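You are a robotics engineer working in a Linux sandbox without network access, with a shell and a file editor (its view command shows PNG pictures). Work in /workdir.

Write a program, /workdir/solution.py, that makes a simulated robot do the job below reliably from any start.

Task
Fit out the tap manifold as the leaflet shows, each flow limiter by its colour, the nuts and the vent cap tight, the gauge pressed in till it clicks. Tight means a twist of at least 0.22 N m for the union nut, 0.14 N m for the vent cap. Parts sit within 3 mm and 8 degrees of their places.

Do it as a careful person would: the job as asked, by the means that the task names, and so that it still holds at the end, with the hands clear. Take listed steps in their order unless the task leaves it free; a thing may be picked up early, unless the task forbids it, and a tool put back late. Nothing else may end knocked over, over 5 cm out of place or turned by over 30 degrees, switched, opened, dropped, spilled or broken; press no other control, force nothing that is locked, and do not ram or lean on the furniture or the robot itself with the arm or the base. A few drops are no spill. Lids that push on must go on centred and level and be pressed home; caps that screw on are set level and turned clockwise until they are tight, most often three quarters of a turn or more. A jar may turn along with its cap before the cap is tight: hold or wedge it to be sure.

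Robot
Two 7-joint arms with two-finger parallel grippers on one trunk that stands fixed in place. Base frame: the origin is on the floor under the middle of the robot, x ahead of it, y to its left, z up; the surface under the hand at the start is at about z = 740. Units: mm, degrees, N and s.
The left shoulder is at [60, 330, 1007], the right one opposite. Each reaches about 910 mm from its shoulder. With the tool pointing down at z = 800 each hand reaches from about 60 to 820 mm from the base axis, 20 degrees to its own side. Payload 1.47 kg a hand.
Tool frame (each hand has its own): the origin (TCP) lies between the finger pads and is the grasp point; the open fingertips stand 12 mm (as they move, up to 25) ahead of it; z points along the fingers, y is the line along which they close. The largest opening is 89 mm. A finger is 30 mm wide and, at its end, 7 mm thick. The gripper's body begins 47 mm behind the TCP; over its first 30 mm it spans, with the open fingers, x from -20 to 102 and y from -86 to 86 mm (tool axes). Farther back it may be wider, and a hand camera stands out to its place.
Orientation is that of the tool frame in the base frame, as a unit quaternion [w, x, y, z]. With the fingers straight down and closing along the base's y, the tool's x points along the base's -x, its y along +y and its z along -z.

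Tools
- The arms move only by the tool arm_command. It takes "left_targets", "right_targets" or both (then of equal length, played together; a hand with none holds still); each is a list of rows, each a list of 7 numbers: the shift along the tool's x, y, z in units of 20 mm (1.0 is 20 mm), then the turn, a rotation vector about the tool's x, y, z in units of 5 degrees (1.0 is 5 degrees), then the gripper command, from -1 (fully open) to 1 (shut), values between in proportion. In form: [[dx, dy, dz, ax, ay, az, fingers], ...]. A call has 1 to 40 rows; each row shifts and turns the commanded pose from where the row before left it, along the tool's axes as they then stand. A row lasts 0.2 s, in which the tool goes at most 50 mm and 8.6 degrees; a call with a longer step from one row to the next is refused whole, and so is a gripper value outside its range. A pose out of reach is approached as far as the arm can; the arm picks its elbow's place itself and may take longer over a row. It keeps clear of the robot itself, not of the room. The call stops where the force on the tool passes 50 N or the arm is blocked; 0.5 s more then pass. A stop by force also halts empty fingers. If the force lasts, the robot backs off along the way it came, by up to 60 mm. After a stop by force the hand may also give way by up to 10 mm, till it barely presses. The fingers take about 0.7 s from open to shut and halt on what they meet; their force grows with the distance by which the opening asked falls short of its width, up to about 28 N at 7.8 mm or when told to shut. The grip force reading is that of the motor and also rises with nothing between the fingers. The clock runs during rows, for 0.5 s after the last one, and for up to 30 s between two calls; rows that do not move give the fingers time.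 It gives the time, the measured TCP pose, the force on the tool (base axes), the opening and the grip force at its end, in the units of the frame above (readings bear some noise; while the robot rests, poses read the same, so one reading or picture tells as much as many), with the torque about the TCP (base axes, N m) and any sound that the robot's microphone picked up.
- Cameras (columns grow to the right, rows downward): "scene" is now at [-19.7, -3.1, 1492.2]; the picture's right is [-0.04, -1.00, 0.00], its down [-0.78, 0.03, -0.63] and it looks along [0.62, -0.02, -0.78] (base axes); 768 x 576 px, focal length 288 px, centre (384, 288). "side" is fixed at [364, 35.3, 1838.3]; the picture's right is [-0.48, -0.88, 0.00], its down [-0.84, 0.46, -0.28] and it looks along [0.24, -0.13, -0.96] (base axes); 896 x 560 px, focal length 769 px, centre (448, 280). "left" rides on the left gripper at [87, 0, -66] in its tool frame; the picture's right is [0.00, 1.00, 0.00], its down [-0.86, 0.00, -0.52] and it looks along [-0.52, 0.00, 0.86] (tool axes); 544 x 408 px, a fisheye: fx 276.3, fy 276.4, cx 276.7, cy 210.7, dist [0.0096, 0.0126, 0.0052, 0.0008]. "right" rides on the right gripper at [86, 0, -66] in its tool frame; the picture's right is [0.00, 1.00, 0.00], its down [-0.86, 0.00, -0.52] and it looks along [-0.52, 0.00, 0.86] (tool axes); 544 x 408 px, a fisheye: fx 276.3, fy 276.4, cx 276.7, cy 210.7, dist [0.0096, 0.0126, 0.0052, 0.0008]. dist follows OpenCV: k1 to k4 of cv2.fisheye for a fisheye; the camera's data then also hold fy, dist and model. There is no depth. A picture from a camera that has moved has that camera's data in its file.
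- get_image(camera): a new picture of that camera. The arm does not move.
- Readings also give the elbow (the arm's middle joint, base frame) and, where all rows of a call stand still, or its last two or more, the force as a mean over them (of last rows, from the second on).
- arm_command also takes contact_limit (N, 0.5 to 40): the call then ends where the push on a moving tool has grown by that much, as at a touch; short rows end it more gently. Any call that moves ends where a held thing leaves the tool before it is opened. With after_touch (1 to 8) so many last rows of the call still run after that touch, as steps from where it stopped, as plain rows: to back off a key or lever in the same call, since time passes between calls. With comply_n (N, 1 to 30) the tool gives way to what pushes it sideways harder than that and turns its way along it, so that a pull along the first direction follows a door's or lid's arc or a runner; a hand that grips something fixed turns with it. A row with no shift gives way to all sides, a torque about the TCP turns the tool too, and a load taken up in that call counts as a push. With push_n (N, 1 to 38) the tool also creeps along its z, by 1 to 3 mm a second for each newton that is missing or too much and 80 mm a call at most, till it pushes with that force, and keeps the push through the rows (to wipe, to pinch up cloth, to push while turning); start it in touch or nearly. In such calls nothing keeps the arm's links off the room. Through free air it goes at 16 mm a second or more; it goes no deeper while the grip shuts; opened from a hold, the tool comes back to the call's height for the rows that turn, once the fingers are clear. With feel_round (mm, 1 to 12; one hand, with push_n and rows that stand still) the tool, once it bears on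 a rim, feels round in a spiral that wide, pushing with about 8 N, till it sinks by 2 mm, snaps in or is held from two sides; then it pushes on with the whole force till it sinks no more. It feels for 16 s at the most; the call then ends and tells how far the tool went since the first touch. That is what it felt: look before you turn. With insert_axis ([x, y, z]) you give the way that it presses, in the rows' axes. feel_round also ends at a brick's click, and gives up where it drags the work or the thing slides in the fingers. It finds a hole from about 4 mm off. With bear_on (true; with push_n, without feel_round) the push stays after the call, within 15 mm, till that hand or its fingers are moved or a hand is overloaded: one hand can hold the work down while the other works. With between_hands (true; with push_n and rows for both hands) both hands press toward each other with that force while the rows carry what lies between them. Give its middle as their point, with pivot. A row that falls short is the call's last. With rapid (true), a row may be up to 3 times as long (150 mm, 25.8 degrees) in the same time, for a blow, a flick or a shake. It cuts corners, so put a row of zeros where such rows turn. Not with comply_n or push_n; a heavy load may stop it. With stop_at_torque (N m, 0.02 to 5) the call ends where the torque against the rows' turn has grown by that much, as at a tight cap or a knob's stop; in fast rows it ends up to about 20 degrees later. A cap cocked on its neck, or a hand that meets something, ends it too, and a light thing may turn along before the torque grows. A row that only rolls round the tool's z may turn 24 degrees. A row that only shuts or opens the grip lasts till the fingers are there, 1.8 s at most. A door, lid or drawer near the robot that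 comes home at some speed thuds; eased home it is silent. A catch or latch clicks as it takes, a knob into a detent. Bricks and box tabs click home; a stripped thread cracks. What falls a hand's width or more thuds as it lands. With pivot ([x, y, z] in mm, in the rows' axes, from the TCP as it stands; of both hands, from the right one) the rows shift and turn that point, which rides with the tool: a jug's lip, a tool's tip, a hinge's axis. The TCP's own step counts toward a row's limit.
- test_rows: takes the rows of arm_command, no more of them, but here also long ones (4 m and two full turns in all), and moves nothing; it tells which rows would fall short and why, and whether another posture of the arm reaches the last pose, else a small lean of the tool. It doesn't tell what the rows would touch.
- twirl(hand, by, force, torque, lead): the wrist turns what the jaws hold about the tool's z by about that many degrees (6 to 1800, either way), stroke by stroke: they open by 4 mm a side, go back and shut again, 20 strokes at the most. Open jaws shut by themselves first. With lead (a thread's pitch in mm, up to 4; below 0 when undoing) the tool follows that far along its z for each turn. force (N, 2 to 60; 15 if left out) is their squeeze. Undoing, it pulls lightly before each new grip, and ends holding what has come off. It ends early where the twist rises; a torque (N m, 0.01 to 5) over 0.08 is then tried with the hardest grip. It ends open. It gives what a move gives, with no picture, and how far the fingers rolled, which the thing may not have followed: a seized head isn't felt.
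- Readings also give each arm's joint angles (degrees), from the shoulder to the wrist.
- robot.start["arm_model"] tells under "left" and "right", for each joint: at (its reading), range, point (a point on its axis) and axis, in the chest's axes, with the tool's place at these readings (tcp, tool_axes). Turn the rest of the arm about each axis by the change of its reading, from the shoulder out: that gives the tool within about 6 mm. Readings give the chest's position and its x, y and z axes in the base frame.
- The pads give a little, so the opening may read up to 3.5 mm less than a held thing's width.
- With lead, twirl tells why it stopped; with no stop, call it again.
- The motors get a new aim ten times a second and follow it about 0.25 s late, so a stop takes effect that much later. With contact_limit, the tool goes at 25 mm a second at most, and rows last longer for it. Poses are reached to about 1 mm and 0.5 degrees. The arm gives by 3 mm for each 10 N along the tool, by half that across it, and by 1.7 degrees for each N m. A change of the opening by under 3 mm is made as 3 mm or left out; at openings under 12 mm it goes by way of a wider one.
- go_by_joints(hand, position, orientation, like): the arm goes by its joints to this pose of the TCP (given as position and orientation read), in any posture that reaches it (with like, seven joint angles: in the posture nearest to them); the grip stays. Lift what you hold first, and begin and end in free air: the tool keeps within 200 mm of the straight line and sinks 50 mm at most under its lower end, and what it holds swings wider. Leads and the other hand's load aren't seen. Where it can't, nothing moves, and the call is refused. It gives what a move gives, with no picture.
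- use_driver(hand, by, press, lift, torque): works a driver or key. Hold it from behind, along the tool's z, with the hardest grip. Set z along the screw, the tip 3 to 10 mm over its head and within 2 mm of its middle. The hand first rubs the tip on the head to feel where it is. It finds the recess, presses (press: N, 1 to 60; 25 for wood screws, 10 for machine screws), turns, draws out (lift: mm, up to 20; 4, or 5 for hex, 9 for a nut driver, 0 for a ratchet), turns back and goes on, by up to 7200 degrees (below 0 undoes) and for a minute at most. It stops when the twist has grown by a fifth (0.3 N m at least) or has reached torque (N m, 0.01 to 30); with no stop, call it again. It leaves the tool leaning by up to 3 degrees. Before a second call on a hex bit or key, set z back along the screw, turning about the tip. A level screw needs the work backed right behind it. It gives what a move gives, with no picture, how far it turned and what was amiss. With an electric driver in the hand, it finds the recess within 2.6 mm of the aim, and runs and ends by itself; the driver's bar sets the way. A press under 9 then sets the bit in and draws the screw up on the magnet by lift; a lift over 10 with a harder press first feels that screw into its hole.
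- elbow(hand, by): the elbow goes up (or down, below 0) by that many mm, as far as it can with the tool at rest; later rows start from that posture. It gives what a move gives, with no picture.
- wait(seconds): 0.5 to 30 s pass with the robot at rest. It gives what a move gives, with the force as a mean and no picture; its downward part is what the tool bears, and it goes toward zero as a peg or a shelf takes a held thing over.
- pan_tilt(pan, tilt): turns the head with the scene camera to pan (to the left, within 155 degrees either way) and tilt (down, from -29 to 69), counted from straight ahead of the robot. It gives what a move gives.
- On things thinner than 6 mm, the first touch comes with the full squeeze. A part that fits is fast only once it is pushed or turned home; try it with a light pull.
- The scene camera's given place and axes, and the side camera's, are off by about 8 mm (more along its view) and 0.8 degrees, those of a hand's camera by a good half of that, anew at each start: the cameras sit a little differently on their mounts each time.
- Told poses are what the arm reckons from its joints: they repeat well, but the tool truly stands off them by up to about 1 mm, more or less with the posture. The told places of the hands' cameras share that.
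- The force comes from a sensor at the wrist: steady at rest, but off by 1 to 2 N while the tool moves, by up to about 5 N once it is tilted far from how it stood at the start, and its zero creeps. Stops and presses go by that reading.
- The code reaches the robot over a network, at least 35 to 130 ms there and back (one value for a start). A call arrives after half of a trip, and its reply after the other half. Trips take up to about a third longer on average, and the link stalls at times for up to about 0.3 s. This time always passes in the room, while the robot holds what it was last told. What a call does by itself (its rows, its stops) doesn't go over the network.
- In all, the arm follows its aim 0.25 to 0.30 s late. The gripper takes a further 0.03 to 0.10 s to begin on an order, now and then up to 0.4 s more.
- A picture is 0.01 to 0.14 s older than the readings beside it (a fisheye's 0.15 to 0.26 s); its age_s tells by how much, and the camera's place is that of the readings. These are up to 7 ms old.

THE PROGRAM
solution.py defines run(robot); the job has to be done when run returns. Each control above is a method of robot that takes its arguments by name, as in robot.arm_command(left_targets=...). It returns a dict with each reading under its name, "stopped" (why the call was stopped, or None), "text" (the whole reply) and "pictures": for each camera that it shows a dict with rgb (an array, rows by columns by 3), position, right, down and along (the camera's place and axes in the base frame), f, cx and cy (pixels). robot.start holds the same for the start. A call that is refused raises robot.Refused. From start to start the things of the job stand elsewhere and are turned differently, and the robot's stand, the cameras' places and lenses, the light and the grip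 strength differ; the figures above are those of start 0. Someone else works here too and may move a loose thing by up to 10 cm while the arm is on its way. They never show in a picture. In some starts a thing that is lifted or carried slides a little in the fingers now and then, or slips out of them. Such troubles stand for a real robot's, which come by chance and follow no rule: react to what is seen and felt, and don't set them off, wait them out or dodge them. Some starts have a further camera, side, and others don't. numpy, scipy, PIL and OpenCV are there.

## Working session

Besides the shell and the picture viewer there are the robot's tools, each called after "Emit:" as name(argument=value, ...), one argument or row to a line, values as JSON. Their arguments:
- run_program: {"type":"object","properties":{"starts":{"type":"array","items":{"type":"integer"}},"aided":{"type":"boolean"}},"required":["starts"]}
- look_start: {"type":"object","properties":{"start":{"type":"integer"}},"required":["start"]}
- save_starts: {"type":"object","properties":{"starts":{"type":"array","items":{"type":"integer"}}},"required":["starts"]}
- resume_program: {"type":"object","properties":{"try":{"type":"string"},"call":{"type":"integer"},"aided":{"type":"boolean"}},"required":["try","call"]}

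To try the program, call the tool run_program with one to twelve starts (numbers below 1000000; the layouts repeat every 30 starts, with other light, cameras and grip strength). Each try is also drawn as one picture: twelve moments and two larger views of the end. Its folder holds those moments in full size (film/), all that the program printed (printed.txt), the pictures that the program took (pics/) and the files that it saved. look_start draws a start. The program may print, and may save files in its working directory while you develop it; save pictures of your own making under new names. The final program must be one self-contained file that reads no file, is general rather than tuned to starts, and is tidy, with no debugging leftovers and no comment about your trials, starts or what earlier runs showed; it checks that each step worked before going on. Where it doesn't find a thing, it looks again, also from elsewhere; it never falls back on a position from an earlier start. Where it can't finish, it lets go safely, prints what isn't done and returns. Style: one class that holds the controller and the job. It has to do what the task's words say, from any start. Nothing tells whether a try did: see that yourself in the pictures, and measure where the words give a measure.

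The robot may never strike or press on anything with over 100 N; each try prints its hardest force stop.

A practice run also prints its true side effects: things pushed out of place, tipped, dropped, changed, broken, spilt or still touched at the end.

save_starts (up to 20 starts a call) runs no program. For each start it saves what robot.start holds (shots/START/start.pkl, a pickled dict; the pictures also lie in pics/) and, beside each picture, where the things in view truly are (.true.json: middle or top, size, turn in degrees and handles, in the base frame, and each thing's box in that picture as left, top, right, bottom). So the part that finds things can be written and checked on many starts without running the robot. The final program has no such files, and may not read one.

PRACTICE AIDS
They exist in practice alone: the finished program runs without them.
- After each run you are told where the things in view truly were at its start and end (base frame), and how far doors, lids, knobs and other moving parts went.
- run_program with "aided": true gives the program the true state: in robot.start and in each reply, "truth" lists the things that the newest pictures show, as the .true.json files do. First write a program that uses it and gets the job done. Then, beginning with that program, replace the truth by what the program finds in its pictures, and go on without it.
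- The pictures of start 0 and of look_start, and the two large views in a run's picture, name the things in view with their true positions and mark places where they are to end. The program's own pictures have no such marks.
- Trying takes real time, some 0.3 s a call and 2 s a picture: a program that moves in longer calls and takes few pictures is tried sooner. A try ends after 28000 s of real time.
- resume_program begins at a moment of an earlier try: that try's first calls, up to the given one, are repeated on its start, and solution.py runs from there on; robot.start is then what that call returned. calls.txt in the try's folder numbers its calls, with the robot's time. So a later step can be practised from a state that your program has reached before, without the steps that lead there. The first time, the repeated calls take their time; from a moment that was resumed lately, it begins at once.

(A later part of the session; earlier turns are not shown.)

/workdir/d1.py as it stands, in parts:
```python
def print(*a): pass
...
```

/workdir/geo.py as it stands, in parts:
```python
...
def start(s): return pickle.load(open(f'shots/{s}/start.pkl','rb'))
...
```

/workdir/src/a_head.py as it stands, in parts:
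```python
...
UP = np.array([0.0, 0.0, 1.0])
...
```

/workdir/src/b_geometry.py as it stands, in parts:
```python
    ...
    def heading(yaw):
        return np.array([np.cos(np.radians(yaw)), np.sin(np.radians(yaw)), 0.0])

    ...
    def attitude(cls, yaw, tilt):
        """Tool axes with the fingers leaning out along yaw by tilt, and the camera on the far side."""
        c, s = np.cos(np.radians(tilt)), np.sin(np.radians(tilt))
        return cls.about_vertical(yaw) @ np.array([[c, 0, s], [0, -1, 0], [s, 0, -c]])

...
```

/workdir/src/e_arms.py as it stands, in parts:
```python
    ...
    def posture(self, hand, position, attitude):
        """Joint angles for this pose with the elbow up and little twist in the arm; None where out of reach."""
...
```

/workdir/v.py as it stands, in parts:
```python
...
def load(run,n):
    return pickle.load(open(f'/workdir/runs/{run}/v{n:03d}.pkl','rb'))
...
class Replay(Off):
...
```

```bash
cd /workdir/src && cat i_fastening.py j_job.py z_dev.py; cd ..; cat v.py ed.py sm.sh
```

```text
    # ---------------------------------------------------------------- fastening

    def plan_strokes(self, kind, socket, hands):
        """The hand, tilt, first yaw and length of the strokes that screw a part on at the socket."""
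        cloud, foot = self.obstacles(but=socket), self.seat(kind, socket)
        best = SimpleNamespace(cost=np.inf)
        for hand, tilt in itertools.product(hands, (5, 15, 25, 35)):
            yaws = self.bearing(hand, foot) + np.arange(72, -73, -18)
            costs = [self.awkwardness(hand, cloud, *self.grasp_pose(kind, foot, yaw, tilt), KINDS[kind].width + 10)
                     for yaw in yaws]
            for span in (6, 4, 2):
                for first in range(len(yaws) - span):
                    cost = max(costs[first:first + span + 1]) + 12 / span + tilt / 20 + abs(first + span / 2 - 4) / 4
                    if cost < best.cost:
                        best = SimpleNamespace(cost=cost, hand=hand, tilt=tilt, yaw=yaws[first], stroke=18 * span)
        if best.cost == np.inf:
            raise Setback(f'no hand can turn the {kind}')
        return best

    def twist(self, hand, centre):
        """The torque on the tool about the vertical through the centre."""
        lever = (self.pose(hand)[0] - centre) / 1000
        return self.reading[hand + '_wrist_torque'][2] + np.cross(lever, self.force(hand))[2]

    def tighten(self, hand, centre, zero, need):
        """Turns on in small steps till the twist, counted from the zero, is safely over the need; tells if it is."""
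        for _ in range(14):
            self.swing(hand, centre, -2.5)
            if self.twist(hand, centre) - zero > need + TWIST_MARGIN:
                return True
        return False

    def screw_on(self, socket, place):
        """Starts the held nut or cap on its thread and turns it till it is tight."""
        hand, kind = self.held.hand, self.held.kind
        opening = KINDS[kind].width + 10
        foot = place + (FITS[kind].rest + THREAD_TURNS * THREAD_PITCH) * UP
        if self.held_foot()[2] > foot[2] + 3:
            self.lead(foot + 3 * UP, limit=4)
        self.lead(foot - 1.0 * UP, limit=6)
        self.swing(hand, foot, -30, rise=-0.3)
        self.release()
        plan = self.plan_strokes(kind, socket, SIDES)
        hand, foot = plan.hand, np.append(self.own_sockets[plan.hand][socket][:2], foot[2])
        self.use(hand)
        self.fingers(hand, opening)
        position, attitude = self.grasp_pose(kind, foot, plan.yaw, plan.tilt)
        self.travel(hand, position + 50 * UP, attitude)
        self.move(hand, position, step=10, contact_limit=6)
        turned, tight = 30, False
        while not tight and turned < 360 * (THREAD_TURNS + 2):
            start = position - min(turned / 360, THREAD_TURNS) * THREAD_PITCH * UP
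            self.move(hand, start, attitude)
            if np.linalg.norm(self.aim[hand][0] - start) > 1:
                self.move(hand, start, attitude)
            zero = self.twist(hand, foot)
            self.fingers(hand, 0)
            if not self.swing(hand, foot, -plan.stroke, rise=-0.3 - plan.stroke / 360 * THREAD_PITCH, step=6,
                              stop_at_torque=TIGHT[kind]):
                tight = self.tighten(hand, foot, zero, TIGHT[kind])
            twist = self.twist(hand, foot)
            turned -= Rotation.from_matrix(self.pose(hand)[1] @ attitude.T).as_rotvec(degrees=True)[2]
            self.fingers(hand, opening)
            tight = tight and twist - self.twist(hand, foot) > TIGHT[kind] + TWIST_MARGIN / 2
        self.rise(hand, 50, step=15)
        return tight, turned

    def press_home(self, place):
        """Presses the held gauge straight down till it clicks."""
        hand = self.held.hand
        before, self.sounds = self.force(hand), ''
        while 'snap' not in self.sounds and 'click' not in self.sounds:
            push = self.force(hand) - before
            if push[2] > 36 or self.held_foot()[2] < place[2] - 25:
                raise Setback('the gauge did not click')
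            self.move(hand, self.aim[hand][0] + 0.12 * push * [1, 1, 0] - 1.5 * UP)
        self.release()
    # ---------------------------------------------------------------- the job

    def verify(self, hand, kind, socket, yaw, tilt):
        """Looks whether the part sits at its socket."""
        foot = self.own_sockets[hand][socket] + FITS[kind].rest * UP
        view = self.look_at(hand, foot + KINDS[kind].body[-1][1] * UP, yaw, min(tilt, 27))
        score, seen = self.match_top(view, kind, foot, 4)
        return score > 0.35 and self.apart(seen, foot) < 2.5

    def install(self, part, socket):
        kind = part.kind
        plan = self.plan_carry(part, self.sockets[socket] + FITS[kind].led * UP, socket)
        if plan is None or plan.cost > 12:
            return self.relay(part)
        self.pick(part, plan)
        target = self.enter(self.aim_at(socket, plan.goal_yaw), plan.goal_yaw)
        if kind in TIGHT:
            self.screw_on(socket, target)
        elif kind == 'gauge':
            self.press_home(target)
        else:
            self.release()
        self.fitted[socket].append(kind)
        self.use(plan.hand)
        self.verify(plan.hand, kind, socket, plan.goal_yaw, plan.tilt)

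    def next_pair(self, wanted):
        """A part and its socket: paired from left to right, the farthest part first."""
        pairs = []
        for kind in set(wanted.values()):
            sockets = sorted((socket for socket in wanted if wanted[socket] == kind), key=lambda i: self.sockets[i, 1])
            pairs += zip(sorted((part for part in self.parts if part.kind == kind), key=lambda part: part.foot[1]), sockets)
        if not pairs:
            raise Setback(f'no loose {" or ".join(set(wanted.values()))} was found')
        return max(pairs, key=lambda pair: pair[0].foot[0])

    def do_step(self, wanted):
        setbacks = 0
        while True:
            wanted = {socket: kind for socket, kind in wanted.items() if kind not in self.fitted[socket]}
            if not wanted:
                return
            try:
                self.install(*self.next_pair(wanted))
            except Setback as setback:
                print('Setback:', setback)
                setbacks += 1
                if setbacks > 3:
                    raise
                if self.held is not None:
                    spot = self.free_spot(self.held_foot())
                    if self.holding():
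                        self.set_down(spot, self.bearing(self.held.hand, spot))
                    self.held = None
                self.take_stock(self.overview())

    def fit_out(self):
        taps = range(1, 5)
        for wanted in (dict.fromkeys(taps, 'strainer'), dict(zip(taps, self.colours)),
                       dict.fromkeys(taps, 'tail'), dict.fromkeys(taps, 'nut'), {0: 'gauge'}, {5: 'cap'}):
            self.do_step(wanted)

    def run(self):
        try:
            for hand in SIDES:
                self.unwind(hand)
            self.parked = set(SIDES)
            self.get_bearings()
            self.colours = self.read_leaflet()
            self.fit_out()
        except Setback as setback:
            print('Not done:', setback)
        for hand in SIDES:
            self.park(hand)


def run(robot):
    Job(robot).run()


import pickle, functools, traceback
np.set_printoptions(suppress=True, precision=2, linewidth=250)
VERBOSE = False
LOG = open('log.txt', 'w', buffering=1)
class Count: calls = 0; pics = 0; depth = 0
def fmt(v):
    if isinstance(v, np.ndarray): return 'R' if v.shape == (3, 3) else str(v.round(1)).replace('\n', '') if v.size < 20 else 'A'
    if isinstance(v, (float, np.floating)): return '%.2f' % v
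    if isinstance(v, SimpleNamespace): return 'v%d' % v.n if hasattr(v, 'lens') else '{' + ' '.join(k + '=' + fmt(x) for k, x in vars(v).items()) + '}'
    if isinstance(v, (list, tuple)): return '(' + ' '.join(map(fmt, v)) + ')' if len(v) < 8 else 'L%d' % len(v)
    return str(v)
def log(*a): LOG.write('#%d ' % Count.calls + '  ' * Count.depth + ' '.join(map(fmt, a)) + '\n')
def state(j, h):
    r = j.reading
    return 'e%s F%s T%s op%s %s%s' % ((j.pose(h)[0] - j.aim[h][0]).round(1), r[h + '_contact_force'], r[h + '_wrist_torque'], r[h + '_opening'], 'STOP' + r['stopped'].split('):')[-1][:30] if r['stopped'] else '', [l for l in r['text'].splitlines() if l.startswith('heard')] or '')
def wrap(name, mode):
    f = getattr(Job, name)
    @functools.wraps(f)
    def g(self, *a, **k):
        if mode == 'in': log(name, *a); Count.depth += 1
        try: out = f(self, *a, **k)
        except Setback as e:
            if mode == 'in': log('SETBACK', name, e)
            raise
        finally:
            if mode == 'in': Count.depth -= 1
        if mode == 'out': log(name, *a, '->', out)
        if mode == 'arm':
            h = a[0] if isinstance(a[0], str) else self.held.hand
            if (name != 'move' or not (out or k) or np.linalg.norm(self.force(h)) > 2.5) and (name != 'fingers' or a[1] == 0 or self.held is not None or np.linalg.norm(self.force(h)) > 2.5 or VERBOSE): log(name, *a, '->', out, self.pose(h)[0], state(self, h))
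        return out
    setattr(Job, name, g)
for n in 'install pick relay set_down aim_at enter screw_on press_home release overview unwind read_leaflet erect rescue'.split():
    if hasattr(Job, n): wrap(n, 'in')
for n in 'plan_carry plan_strokes match_top seen_in_hand verify confirm find_manifold find_leaflet leaflet_tints free_spot'.split(): wrap(n, 'out')
for n in 'lead swing move fingers'.split(): wrap(n, 'arm')
_see = Job.see
def see(self, hand):
    v = _see(self, hand); v.n = Count.pics
    pickle.dump({'pic': v.lens, 'last': {k: x for k, x in self.reading.items() if k not in ('pictures', 'truth')}, 'hand': hand, 'mount': self.mounts[hand], 'truth': self.robot.truth, 'held': self.held}, open('v%03d.pkl' % v.n, 'wb'))
    Count.pics += 1
    if self.held is not None and self.robot.truth:
        c = v.tool[0] + v.tool[1] @ (self.held.foot + self.held.axes[:, 2] * KINDS[self.held.kind].body[-1][1] / 2)
        t = min(self.robot.truth, key=lambda t: np.linalg.norm(c - t['centre']))
        if np.linalg.norm(c - t['centre']) < 25: log('TRUEHELD', v, t['name'], (t['centre'] - c) @ v.tool[1], 'tilt', t.get('tilt'))
    return v
Job.see = see
_mc = Job.match_circles
def mc(self, view, centre, marks, *a, **k):
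    out = _mc(self, view, centre, marks, *a, **k)
    if self.held is not None and marks != KINDS[self.held.kind].marks: log('circles', view, centre, '->', out[0], out[1] - centre)
    return out
Job.match_circles = mc
_cal = Job.calibrate
def cal(self, hand, views):
    _cal(self, hand, views); log('calibrate', hand, str(self.mounts[hand]), self.own_sockets[hand][[0, 5]])
Job.calibrate = cal
_ts = Job.take_stock
def ts(self, views):
    _ts(self, views); log('stock', len(self.scenery), ' '.join('%s%s%.2f' % (p.kind[:3], p.foot[:2].round(1), p.score) for p in self.parts))
    pickle.dump({k: v for k, v in vars(self).items() if k not in ('robot', 'reading')}, open('state%04d.pkl' % Count.calls, 'wb'))
Job.take_stock = ts
_inst = Job.install
def inst(self, *a):
    pickle.dump({k: v for k, v in vars(self).items() if k not in ('robot', 'reading')}, open('state%04d.pkl' % Count.calls, 'wb'))
    return _inst(self, *a)
Job.install = inst
_enter = Job.enter
def enter(self, target, yaw, *a):
    c = Count.calls; out = _enter(self, target, yaw, *a); log('ENTERED', self.held.hand, self.held.kind, (out - target) @ self.about_vertical(yaw), 'calls', Count.calls - c); return out
Job.enter = enter
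_so = Job.screw_on
def so(self, *a):
    out = _so(self, *a); log('SCREWED', a[0], out); return out
Job.screw_on = so
for n in ('tighten',): wrap(n, 'out')
_ov = Job.overview
def ov(self):
    seen = {}
    _s = Job.see
    def s2(self, hand):
        v = _s(self, hand)
        for t in self.robot.truth or []:
            if t.get('tilt', 0) > 5 or 742 < t['foot_top_z'][0] < 790: seen[t['name'] + str(t['centre'])] = t
        return v
    Job.see = s2
    try: return _ov(self)
    finally:
        Job.see = _s
        for t in seen.values(): log('ODD', t)
Job.overview = ov
class Proxy:
    def __init__(s, r): s.r = r; s.start = r.start; s.Refused = r.Refused; s.truth = None
    def __getattr__(s, n):
        f = getattr(s.r, n)
        def g(**k):
            Count.calls += 1; out = f(**k)
            if 'truth' in out: s.truth = out['truth']
            return out
        return g
def run(robot):
    proxy = Proxy(robot)
    try:
        if RESUME:
            import base64, zlib
            Count.calls, start, st = pickle.loads(zlib.decompress(base64.b64decode(RESUME)))
            now = dict(robot.start); proxy.start = start
            job = Job(proxy); vars(job).update(st)
            if 'left_position' in now: job.reading = now
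            else: job.rest()
            pickle.dump(start, open('start.pkl', 'wb'))
            try: job.fit_out()
            except Setback as e: print('Not done:', e)
        else:
            pickle.dump(dict(robot.start), open('start.pkl', 'wb'))
            Job(proxy).run()
    except Exception:
        log(traceback.format_exc()); raise
import pickle,sys,cv2,numpy as np
from off import *
def load(run,n):
    return pickle.load(open(f'/workdir/runs/{run}/v{n:03d}.pkl','rb'))
def sheet(run,ns,out='tmp/s.png',crop=None,scale=2,cols=4,gamma=1):
    ims=[]
    for n in ns:
        im=load(run,n)['pic']['rgb']
        if crop: im=im[crop[1]:crop[3],crop[0]:crop[2]]
        im=(255*(im/255.)**gamma).astype(np.uint8)
        im=cv2.resize(im,None,fx=scale,fy=scale,interpolation=cv2.INTER_CUBIC)
        cv2.putText(im,str(n),(5,20),0,0.7,(255,255,0),2); ims.append(im)
    while len(ims)%cols: ims.append(0*ims[0])
    cv2.imwrite(out,np.vstack([np.hstack(ims[i:i+cols]) for i in range(0,len(ims),cols)])[...,::-1])
class Replay(Off):
    def __init__(s,run,state=None):
        s.run_=run; st=sorted(glob.glob(f'/workdir/runs/{run}/state*.pkl'))
        vars(s).update(pickle.load(open(st[state or 0],'rb')))
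        s.robot=SimpleNamespace(start=pickle.load(open(f'/workdir/runs/{run}/start.pkl','rb')))
    def view(s,n):
        d=load(s.run_,n); s.reading=d['last']; s.d=d; s.held=d['held']; s.mounts[d['hand']]=d['mount'] if d['mount'].any() else s.mounts[d['hand']]
        v=s.make_view(d['hand'],d['pic']); v.n=n; return v
def crops(j,ns,pt,count=6,half=22,size=220):
    vs=[j.view(n) for n in ns]; vs=j.nearest(vs,np.array(pt,float),count); out=[]
    for v in vs:
        u=j.project(v,pt); r=half*v.lens['f']/np.linalg.norm(v.position-pt)
        M=np.array([[size/2/r,0,size/2-u[0]*size/2/r],[0,size/2/r,size/2-u[1]*size/2/r]])
        im=cv2.warpAffine(v.lens['rgb'],M,(size,size),flags=cv2.INTER_CUBIC); cv2.putText(im,str(v.n),(3,14),0,.5,(255,255,0),1); out.append(im)
    while len(out)<count: out.append(np.zeros((size,size,3),np.uint8))
    return np.hstack(out)
def save(rows,out='tmp/s.png'): cv2.imwrite(out,np.vstack(rows)[...,::-1])
def sub(p,a,b,n=1):
    p='/workdir/src/'+p+'.py' if '/' not in p else p
    s=open(p).read(); assert s.count(a)>=1,('missing',p,a); assert n==0 or s.count(a)==n,('count',s.count(a),a)
    open(p,'w').write(s.replace(a,b))
#!/bin/bash
for r in runs/$1*; do echo "== $r $(ls -l --time-style=+%T $r/start.pkl $r/log.txt | awk '{print $6}' | tr '\n' ' ')"; grep "SETBACK install\|SETBACK overview\|ODD\|DEAD\|Error\|relay {\|verify.*False" $r/log.txt | grep -v "verify.* nut" | cut -c1-170; grep SCREWED $r/log.txt | awk '{printf "%s%s ", $4,$5}'; echo; grep TRUEHELD $r/log.txt | python -c "
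import sys,re
for l in sys.stdin:
    m=re.search(r'\[(.*)\] tilt (.*)',l); v=[float(x) for x in m[1].split()]
    if max(map(abs,v))>2.8 or float(m[2])>1: print(l.strip())
"; done
```

View /workdir/start0/pics/000_side.png

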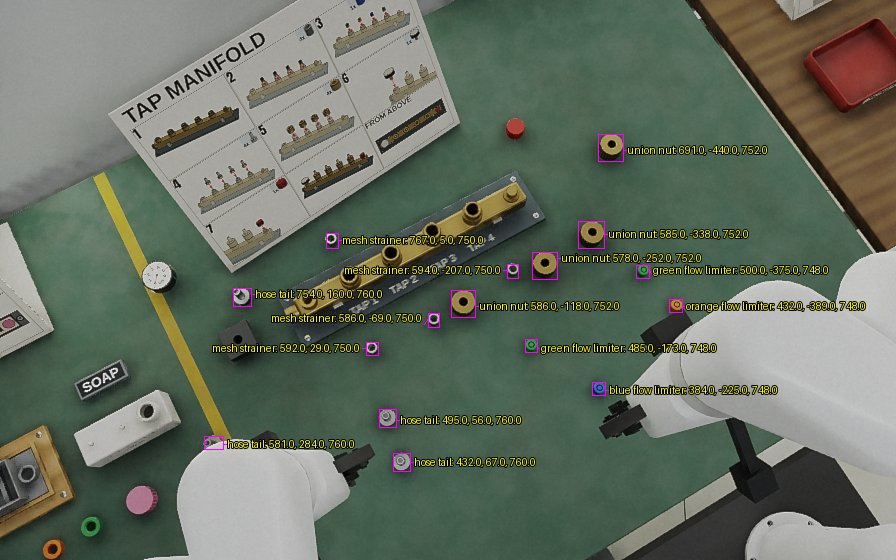

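```bash
cd /workdir; cat off.py ds.py t6.py t7.py; ls runs | tr '\n' ' '; ls runs/020_start9 | head -20; cat shots/0/*side*.true.json 2>/dev/null | head -c 5000; ls shots/0 shots/0/pics
```

```text
from ds import *
import time
ns={}
exec(''.join(open(f).read() for f in sorted(glob.glob('src/[a-y]_*.py'))),ns)
globals().update({k:v for k,v in ns.items() if not k.startswith('__')})
class Off(Job):
    def __init__(s):
        s.mounts={'left':np.zeros(7),'right':np.zeros(7)}
    def pose(s,h):
        q=s.reading[h+'_orientation']
        return np.array(s.reading[h+'_position']),Rot.from_quat([*q[1:],q[0]]).as_matrix()
    def views(s,D):
        out=[]
        for d in D:
            s.reading=d['last']; h=min(('left','right'),key=lambda h:np.linalg.norm(np.subtract(d['last'][h+'_position'],d['pic']['position'])))
            out.append(s.make_view(h,d['pic']))
        return out
def kind(t):
    n=t['name'].split()[0]; return {'mesh':'strainer','hose':'tail','union':'nut','vent':'cap','pressure':'gauge'}.get(n,n)
from geo import *
import re, os
def load(s):
    d=sorted(glob.glob(f'runs/01[345]_start{s}'))[0]
    return [pickle.load(open(f,'rb')) for f in sorted(glob.glob(d+'/p0*.pkl'))]
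def things(D):
    T=[]
    for d in D:
        for t in d['truth'] or []:
            if not any(t['name']==u['name'] and np.hypot(*np.subtract(t['centre'],u['centre'])[:2])<3 for u in T): T.append(t)
    return T
from v import *
j=Replay('020_start2')
np.set_printoptions(suppress=True,precision=0,linewidth=200)
sh=np.array([60,330,0.])
for tilt in (-30,-20,-10,60,70,78):
    print('tilt',tilt)
    for off in (0,40,-40,80,-80):
        s=''
        for D in range(250,900,50):
            p=sh+j.heading(-30)*D+765*UP; q=j.posture('left',p,j.attitude(-30+off,tilt)); q2=j.posture('left',p+130*UP,j.attitude(-30+off,tilt))
            s+='%4d:%s '%(D,'   -    ' if q is None else '%3d,%3d%s'%(q[4],q[5],' ' if q2 is not None else '!'))
        print('%4d'%off,s)
print(j.robot.start['arm_model']['left']['range'])
ims=[]
for ns in (range(0,18),range(50,70)):
    vs=[j.view(n) for n in ns]
    pts=j.area_grid(760,4); c=0
    for v in vs:
        cl,=j.sample(v,pts,v.clear); c=c+cl*(j.apart(pts,v.position)<0.9*(v.position[2]-760))
    ims.append(cv2.applyColorMap((c*40).clip(0,255).astype(np.uint8),cv2.COLORMAP_JET)[::-1,::-1])
cv2.imwrite('tmp/s.png',cv2.resize(np.hstack(ims),None,fx=2,fy=2))
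from v import *
np.set_printoptions(suppress=True,precision=2,linewidth=200)
for r in ('020_start9','020_start5','020_start3'):
    j=Replay(r); j.mounts={h:np.zeros(7) for h in SIDES}; vs=[j.view(n) for n in range(18)]
    s=j.find_manifold(vs); d=(s[5]-s[0])/5*[1,1,0]
    for i in range(-1,7):
        p=s[0]*[1,1,0]+d*i
        nv=j.nearest(vs,p+810*UP,3)
        print(r,p[:2],np.array([[j.match_circles(v,p+z*UP,[(rad,1)],8)[0] for v in nv] for z,rad in ((815,8.85),(806.5,6))]).ravel(), np.mean([j.sample(v,j.grid(p+783*UP,20,2),j.hue(v,'brass'))[0].mean() for v in nv]).round(2))
002_start1 004_start0 005_start0 006_start0 007_start0 008_start0 009_start0 010_start0 011_start0 012_start0 013_start30 013_start31 013_start32 013_start33 013_start34 013_start35 013_start36 013_start37 013_start38 013_start39 014_start40 014_start41 014_start42 014_start43 014_start44 014_start45 014_start46 014_start47 014_start48 014_start49 015_start50 015_start51 015_start52 015_start53 015_start54 015_start55 015_start56 015_start57 015_start58 015_start59 016_start0 017_start0 018_start0 018_start1 019_start0 020_start2 020_start3 020_start4 020_start5 020_start6 020_start7 020_start8 020_start9 calls.txt
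film
film.png
log.txt
pics
printed.txt
solution.py
start.pkl
state0106.pkl
state0115.pkl
state0190.pkl
state0216.pkl
state0225.pkl
state0293.pkl
state0320.pkl
state0344.pkl
state0369.pkl
state0450.pkl
state0533.pkl
state0609.pkl
shots/0:
pics
start.pkl

shots/0/pics:
000_left.json
000_left.png
000_left.true.json
000_right.json
000_right.png
000_right.true.json
000_scene.json
000_scene.png
000_scene.true.json
000_side.json
000_side.png
000_side.true.json
```

```bash
cd /workdir; cat > t8.py <<'E'
from v import *
import time,json
j=Replay('020_start2')
np.set_printoptions(suppress=True,precision=0,linewidth=200)
print(j.robot.start['arm_model']['left']['range'])
sh=np.array([60,330,0.])
t=time.time();n=0
for tilt in (-15,-5,72):
    print('tilt',tilt)
    for off in ((0,60,-60,120,-120,150,-150,165,-165,180) if tilt<0 else (0,20,-20,40,-40,60,-60)):
        s=''
        for D in range(250,850,75):
            p=sh+j.heading(-30)*D+765*UP; q=j.posture('left',p,j.attitude(-30+off,tilt)); q2=j.posture('left',p+135*UP,j.attitude(-30+off,tilt)); n+=2
            s+='%4d:%s '%(D,'      -       ' if q is None else '%4d,%3d,%4d%s'%(q[4],q[5],q[6],' ' if q2 is not None else '!'))
        print('%4d'%off,s)
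print((time.time()-t)/n)
seen={}
for f in glob.glob('shots/*/pics/*.true.json'):
    T=json.load(open(f)); T=T if isinstance(T,list) else T.get('things',T)
    for t in T: seen.setdefault(t['name'],t)
for k,t in seen.items(): print(t)
E
python t8.py
```

```text
[[-175.0, 175.0], [-116.0, 118.0], [-175.0, 175.0], [-3.0, 181.0], [-175.0, 175.0], [-95.0, 178.0], [-175.0, 175.0]]
tilt -15
   0  250:   0, 39,   0   325:   0, 42,   0   400:   0, 47,   0   475:   0, 54,   0   550:   0, 63,   0   625:   0, 76,   0!  700:      -         775:      -        
  60  250:  20, 33,  35   325:  20, 35,  36   400:  16, 39,  41   475:  12, 45,  45   550:   9, 52,  49   625:   7, 63,  51   700:      -         775:      -        
 -60  250: -20, 33, -35   325: -20, 35, -36   400: -16, 39, -41   475: -12, 45, -45   550:  -9, 52, -49   625:  -7, 63, -51   700:      -         775:      -        
 120  250:      -         325:  44, 18,  76   400:  34, 19,  85   475:  20, 22,  96   550:  13, 28, 103   625:  10, 36, 107   700:   8, 48, 110   775:      -        
-120  250:      -         325: -45, 18, -76   400: -34, 19, -85   475: -20, 22, -96   550: -13, 28,-103   625: -10, 36,-107   700:  -8, 48,-110   775:      -        
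 150  250:      -         325:  53,  7, 103   400:  32,  7, 119   475:  13, 11, 134   550:   8, 18, 138   625:   6, 26, 141   700:   5, 37, 143   775:      -        
-150  250:      -         325: -53,  7,-103   400: -32,  7,-119   475: -13, 11,-134   550:  -8, 18,-138   625:  -6, 26,-141   700:  -5, 36,-143   775:      -        
 165  250:      -         325:  47,  1, 126   400:  16,  2, 149   475:   7,  8, 156   550:   4, 15, 159   625:   3, 23, 160   700:   2, 33, 161   775:      -        
-165  250:      -         325: -46,  1,-126   400: -16,  2,-149   475:  -6,  8,-156   550:  -4, 15,-159   625:  -3, 23,-160   700:  -2, 33,-161   775:      -        
 180  250:      -         325:      -         400:      -         475:      -         550:      -         625:      -         700:      -         775:      -        
tilt -5
   0  250:   0, 27,   0   325:   0, 29,   0   400:   0, 33,   0   475:   0, 39,   0   550:   0, 47,   0   625:   0, 57,   0   700:      -         775:      -        
  60  250:   7, 24,  50   325:   9, 26,  49   400:   7, 30,  52   475:   5, 35,  54   550:   3, 43,  55   625:   2, 53,  56   700:      -         775:      -        
 -60  250:  -7, 24, -50   325:  -9, 26, -49   400:  -7, 30, -52   475:  -5, 35, -54   550:  -3, 43, -55   625:  -2, 53, -56   700:      -         775:      -        
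 120  250:      -         325:  13, 18, 107   400:   9, 22, 110   475:   6, 28, 113   550:   4, 35, 114   625:   3, 44, 116   700:   2, 57, 117   775:      -        
-120  250:      -         325: -13, 18,-107   400:  -9, 22,-110   475:  -6, 28,-113   550:  -4, 35,-114   625:  -3, 44,-116   700:  -2, 57,-117   775:      -        
 150  250:      -         325:   9, 15, 141   400:   6, 19, 143   475:   3, 24, 145   550:   2, 31, 146   625:   1, 40, 147   700:   1, 53, 148   775:      -        
-150  250:      -         325:  -9, 15,-141   400:  -6, 19,-143   475:  -3, 24,-145   550:  -2, 31,-146   625:  -1, 40,-147   700:  -1, 53,-148   775:      -        
 165  250:      -         325:   4, 14, 160   400:   3, 18, 161   475:   2, 24, 162   550:   1, 31, 163   625:   1, 39, 163   700:   0, 52, 164   775:      -        
-165  250:      -         325:  -4, 14,-160   400:  -3, 18,-161   475:  -2, 24,-162   550:  -1, 31,-163   625:  -1, 39,-163   700:   0, 52,-164   775:      -        
 180  250:      -         325:      -         400:      -         475:      -         550:      -         625:      -         700:      -         775:      -        
tilt 72
   0  250:      -         325:      -         400:      -         475:      -         550:   0,-82,   0   625:   0,-70,   0   700:   0,-58,   0   775:   0,-45,   0  
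  20  250:      -         325:      -         400:      -         475:      -         550:  32,-80,  -3   625:  33,-69,  -9   700:  35,-59, -19   775:  40,-49, -38  
 -20  250:      -         325:      -         400:      -         475:      -         550: -32,-80,   3   625: -33,-69,   9   700: -35,-59,  19   775: -40,-49,  38  
  40  250:      -         325:      -         400:  13, -8, 107   475:  12,-10,  99   550:  12, -9,  95   625:   9, -5,  93   700:   1,  0,  96   775: -14, 10, 105  
 -40  250:      -         325:      -         400: -13, -8,-107   475: -12,-10,-100   550: -12, -9, -95   625:  -9, -5, -93   700:  -1,  0, -96   775:  14, 10,-105  
  60  250:      -         325:      -         400: -76, 58, 166   475:   0, 20, 110   550:  -5, 22, 111   625: -16, 27, 114   700: -30, 37, 118   775:      -        
 -60  250:      -         325:      -         400:  76, 58,-166   475:   0, 20,-110   550:   5, 22,-111   625:  16, 27,-114   700:  30, 37,-118   775:      -        
0.0025869006360018693
{'name': 'mesh strainer', 'centre': [596.0, 316.0, 750.0], 'size': [16.0, 16.0, 20.0], 'yaw': 48.0, 'tilt': 0, 'foot_top_z': [740.0, 760.0], 'box': [238, 312, 252, 324]}
{'name': 'green flow limiter', 'centre': [451.0, -175.0, 748.0], 'size': [16.0, 16.0, 16.0], 'yaw': -18.0, 'tilt': 0, 'foot_top_z': [740.0, 756.0], 'box': [576, 333, 589, 344]}
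{'name': 'hose tail', 'centre': [598.0, 102.0, 760.0], 'size': [24.0, 24.0, 40.0], 'yaw': 151.0, 'tilt': 0, 'foot_top_z': [740.0, 780.0], 'box': [375, 278, 391, 294]}
{'name': 'orange flow limiter', 'centre': [635.0, -292.0, 748.0], 'size': [16.0, 16.0, 16.0], 'yaw': -6.0, 'tilt': 0, 'foot_top_z': [740.0, 756.0], 'box': [619, 201, 631, 213]}
{'name': 'blue flow limiter', 'centre': [510.0, -223.0, 748.0], 'size': [16.0, 16.0, 16.0], 'yaw': -13.0, 'tilt': 0, 'foot_top_z': [740.0, 756.0], 'box': [597, 288, 609, 300]}
{'name': 'union nut', 'centre': [531.0, -130.0, 752.0], 'size': [34.0, 32.0, 25.0], 'yaw': -58.0, 'tilt': 0, 'foot_top_z': [740.0, 765.0], 'box': [529, 281, 554, 306]}
```

```bash
cd /workdir; cat > t9.py <<'E'
from v import *
import json
for s in (0,3,7,12,21):
    f=f'shots/{s}/pics/000_scene.json'
    c=json.load(open(f)); im=cv2.imread(f.replace('.json','.png'))
    x,y=np.meshgrid(np.arange(1100,0,-2.5),np.arange(900,-900,-2.5),indexing='ij'); P=np.stack([x,y,0*x+740],-1)-c['position']
    u=c['cx']+c['f']*(P@c['right'])/(P@c['along']); v=c['cy']+c['f']*(P@c['down'])/(P@c['along'])
    o=cv2.remap(im,u.astype('f4'),v.astype('f4'),1)
    for X in (200,300,400): cv2.line(o,(0,int((1100-X)/2.5)),(30,int((1100-X)/2.5)),(0,255,255),1); cv2.line(o,(340,int((1100-X)/2.5)),(380,int((1100-X)/2.5)),(0,255,255),1)
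    for Y in (-600,600): cv2.line(o,(int((900-Y)/2.5),0),(int((900-Y)/2.5),440),(0,255,255),1)
    ims=globals().setdefault('ims',[]); ims.append(o)
cv2.imwrite('tmp/s.png',np.vstack([np.hstack(ims[:2]),np.hstack(ims[2:4])]))
E
python t9.py
```

```text
(no output)
```

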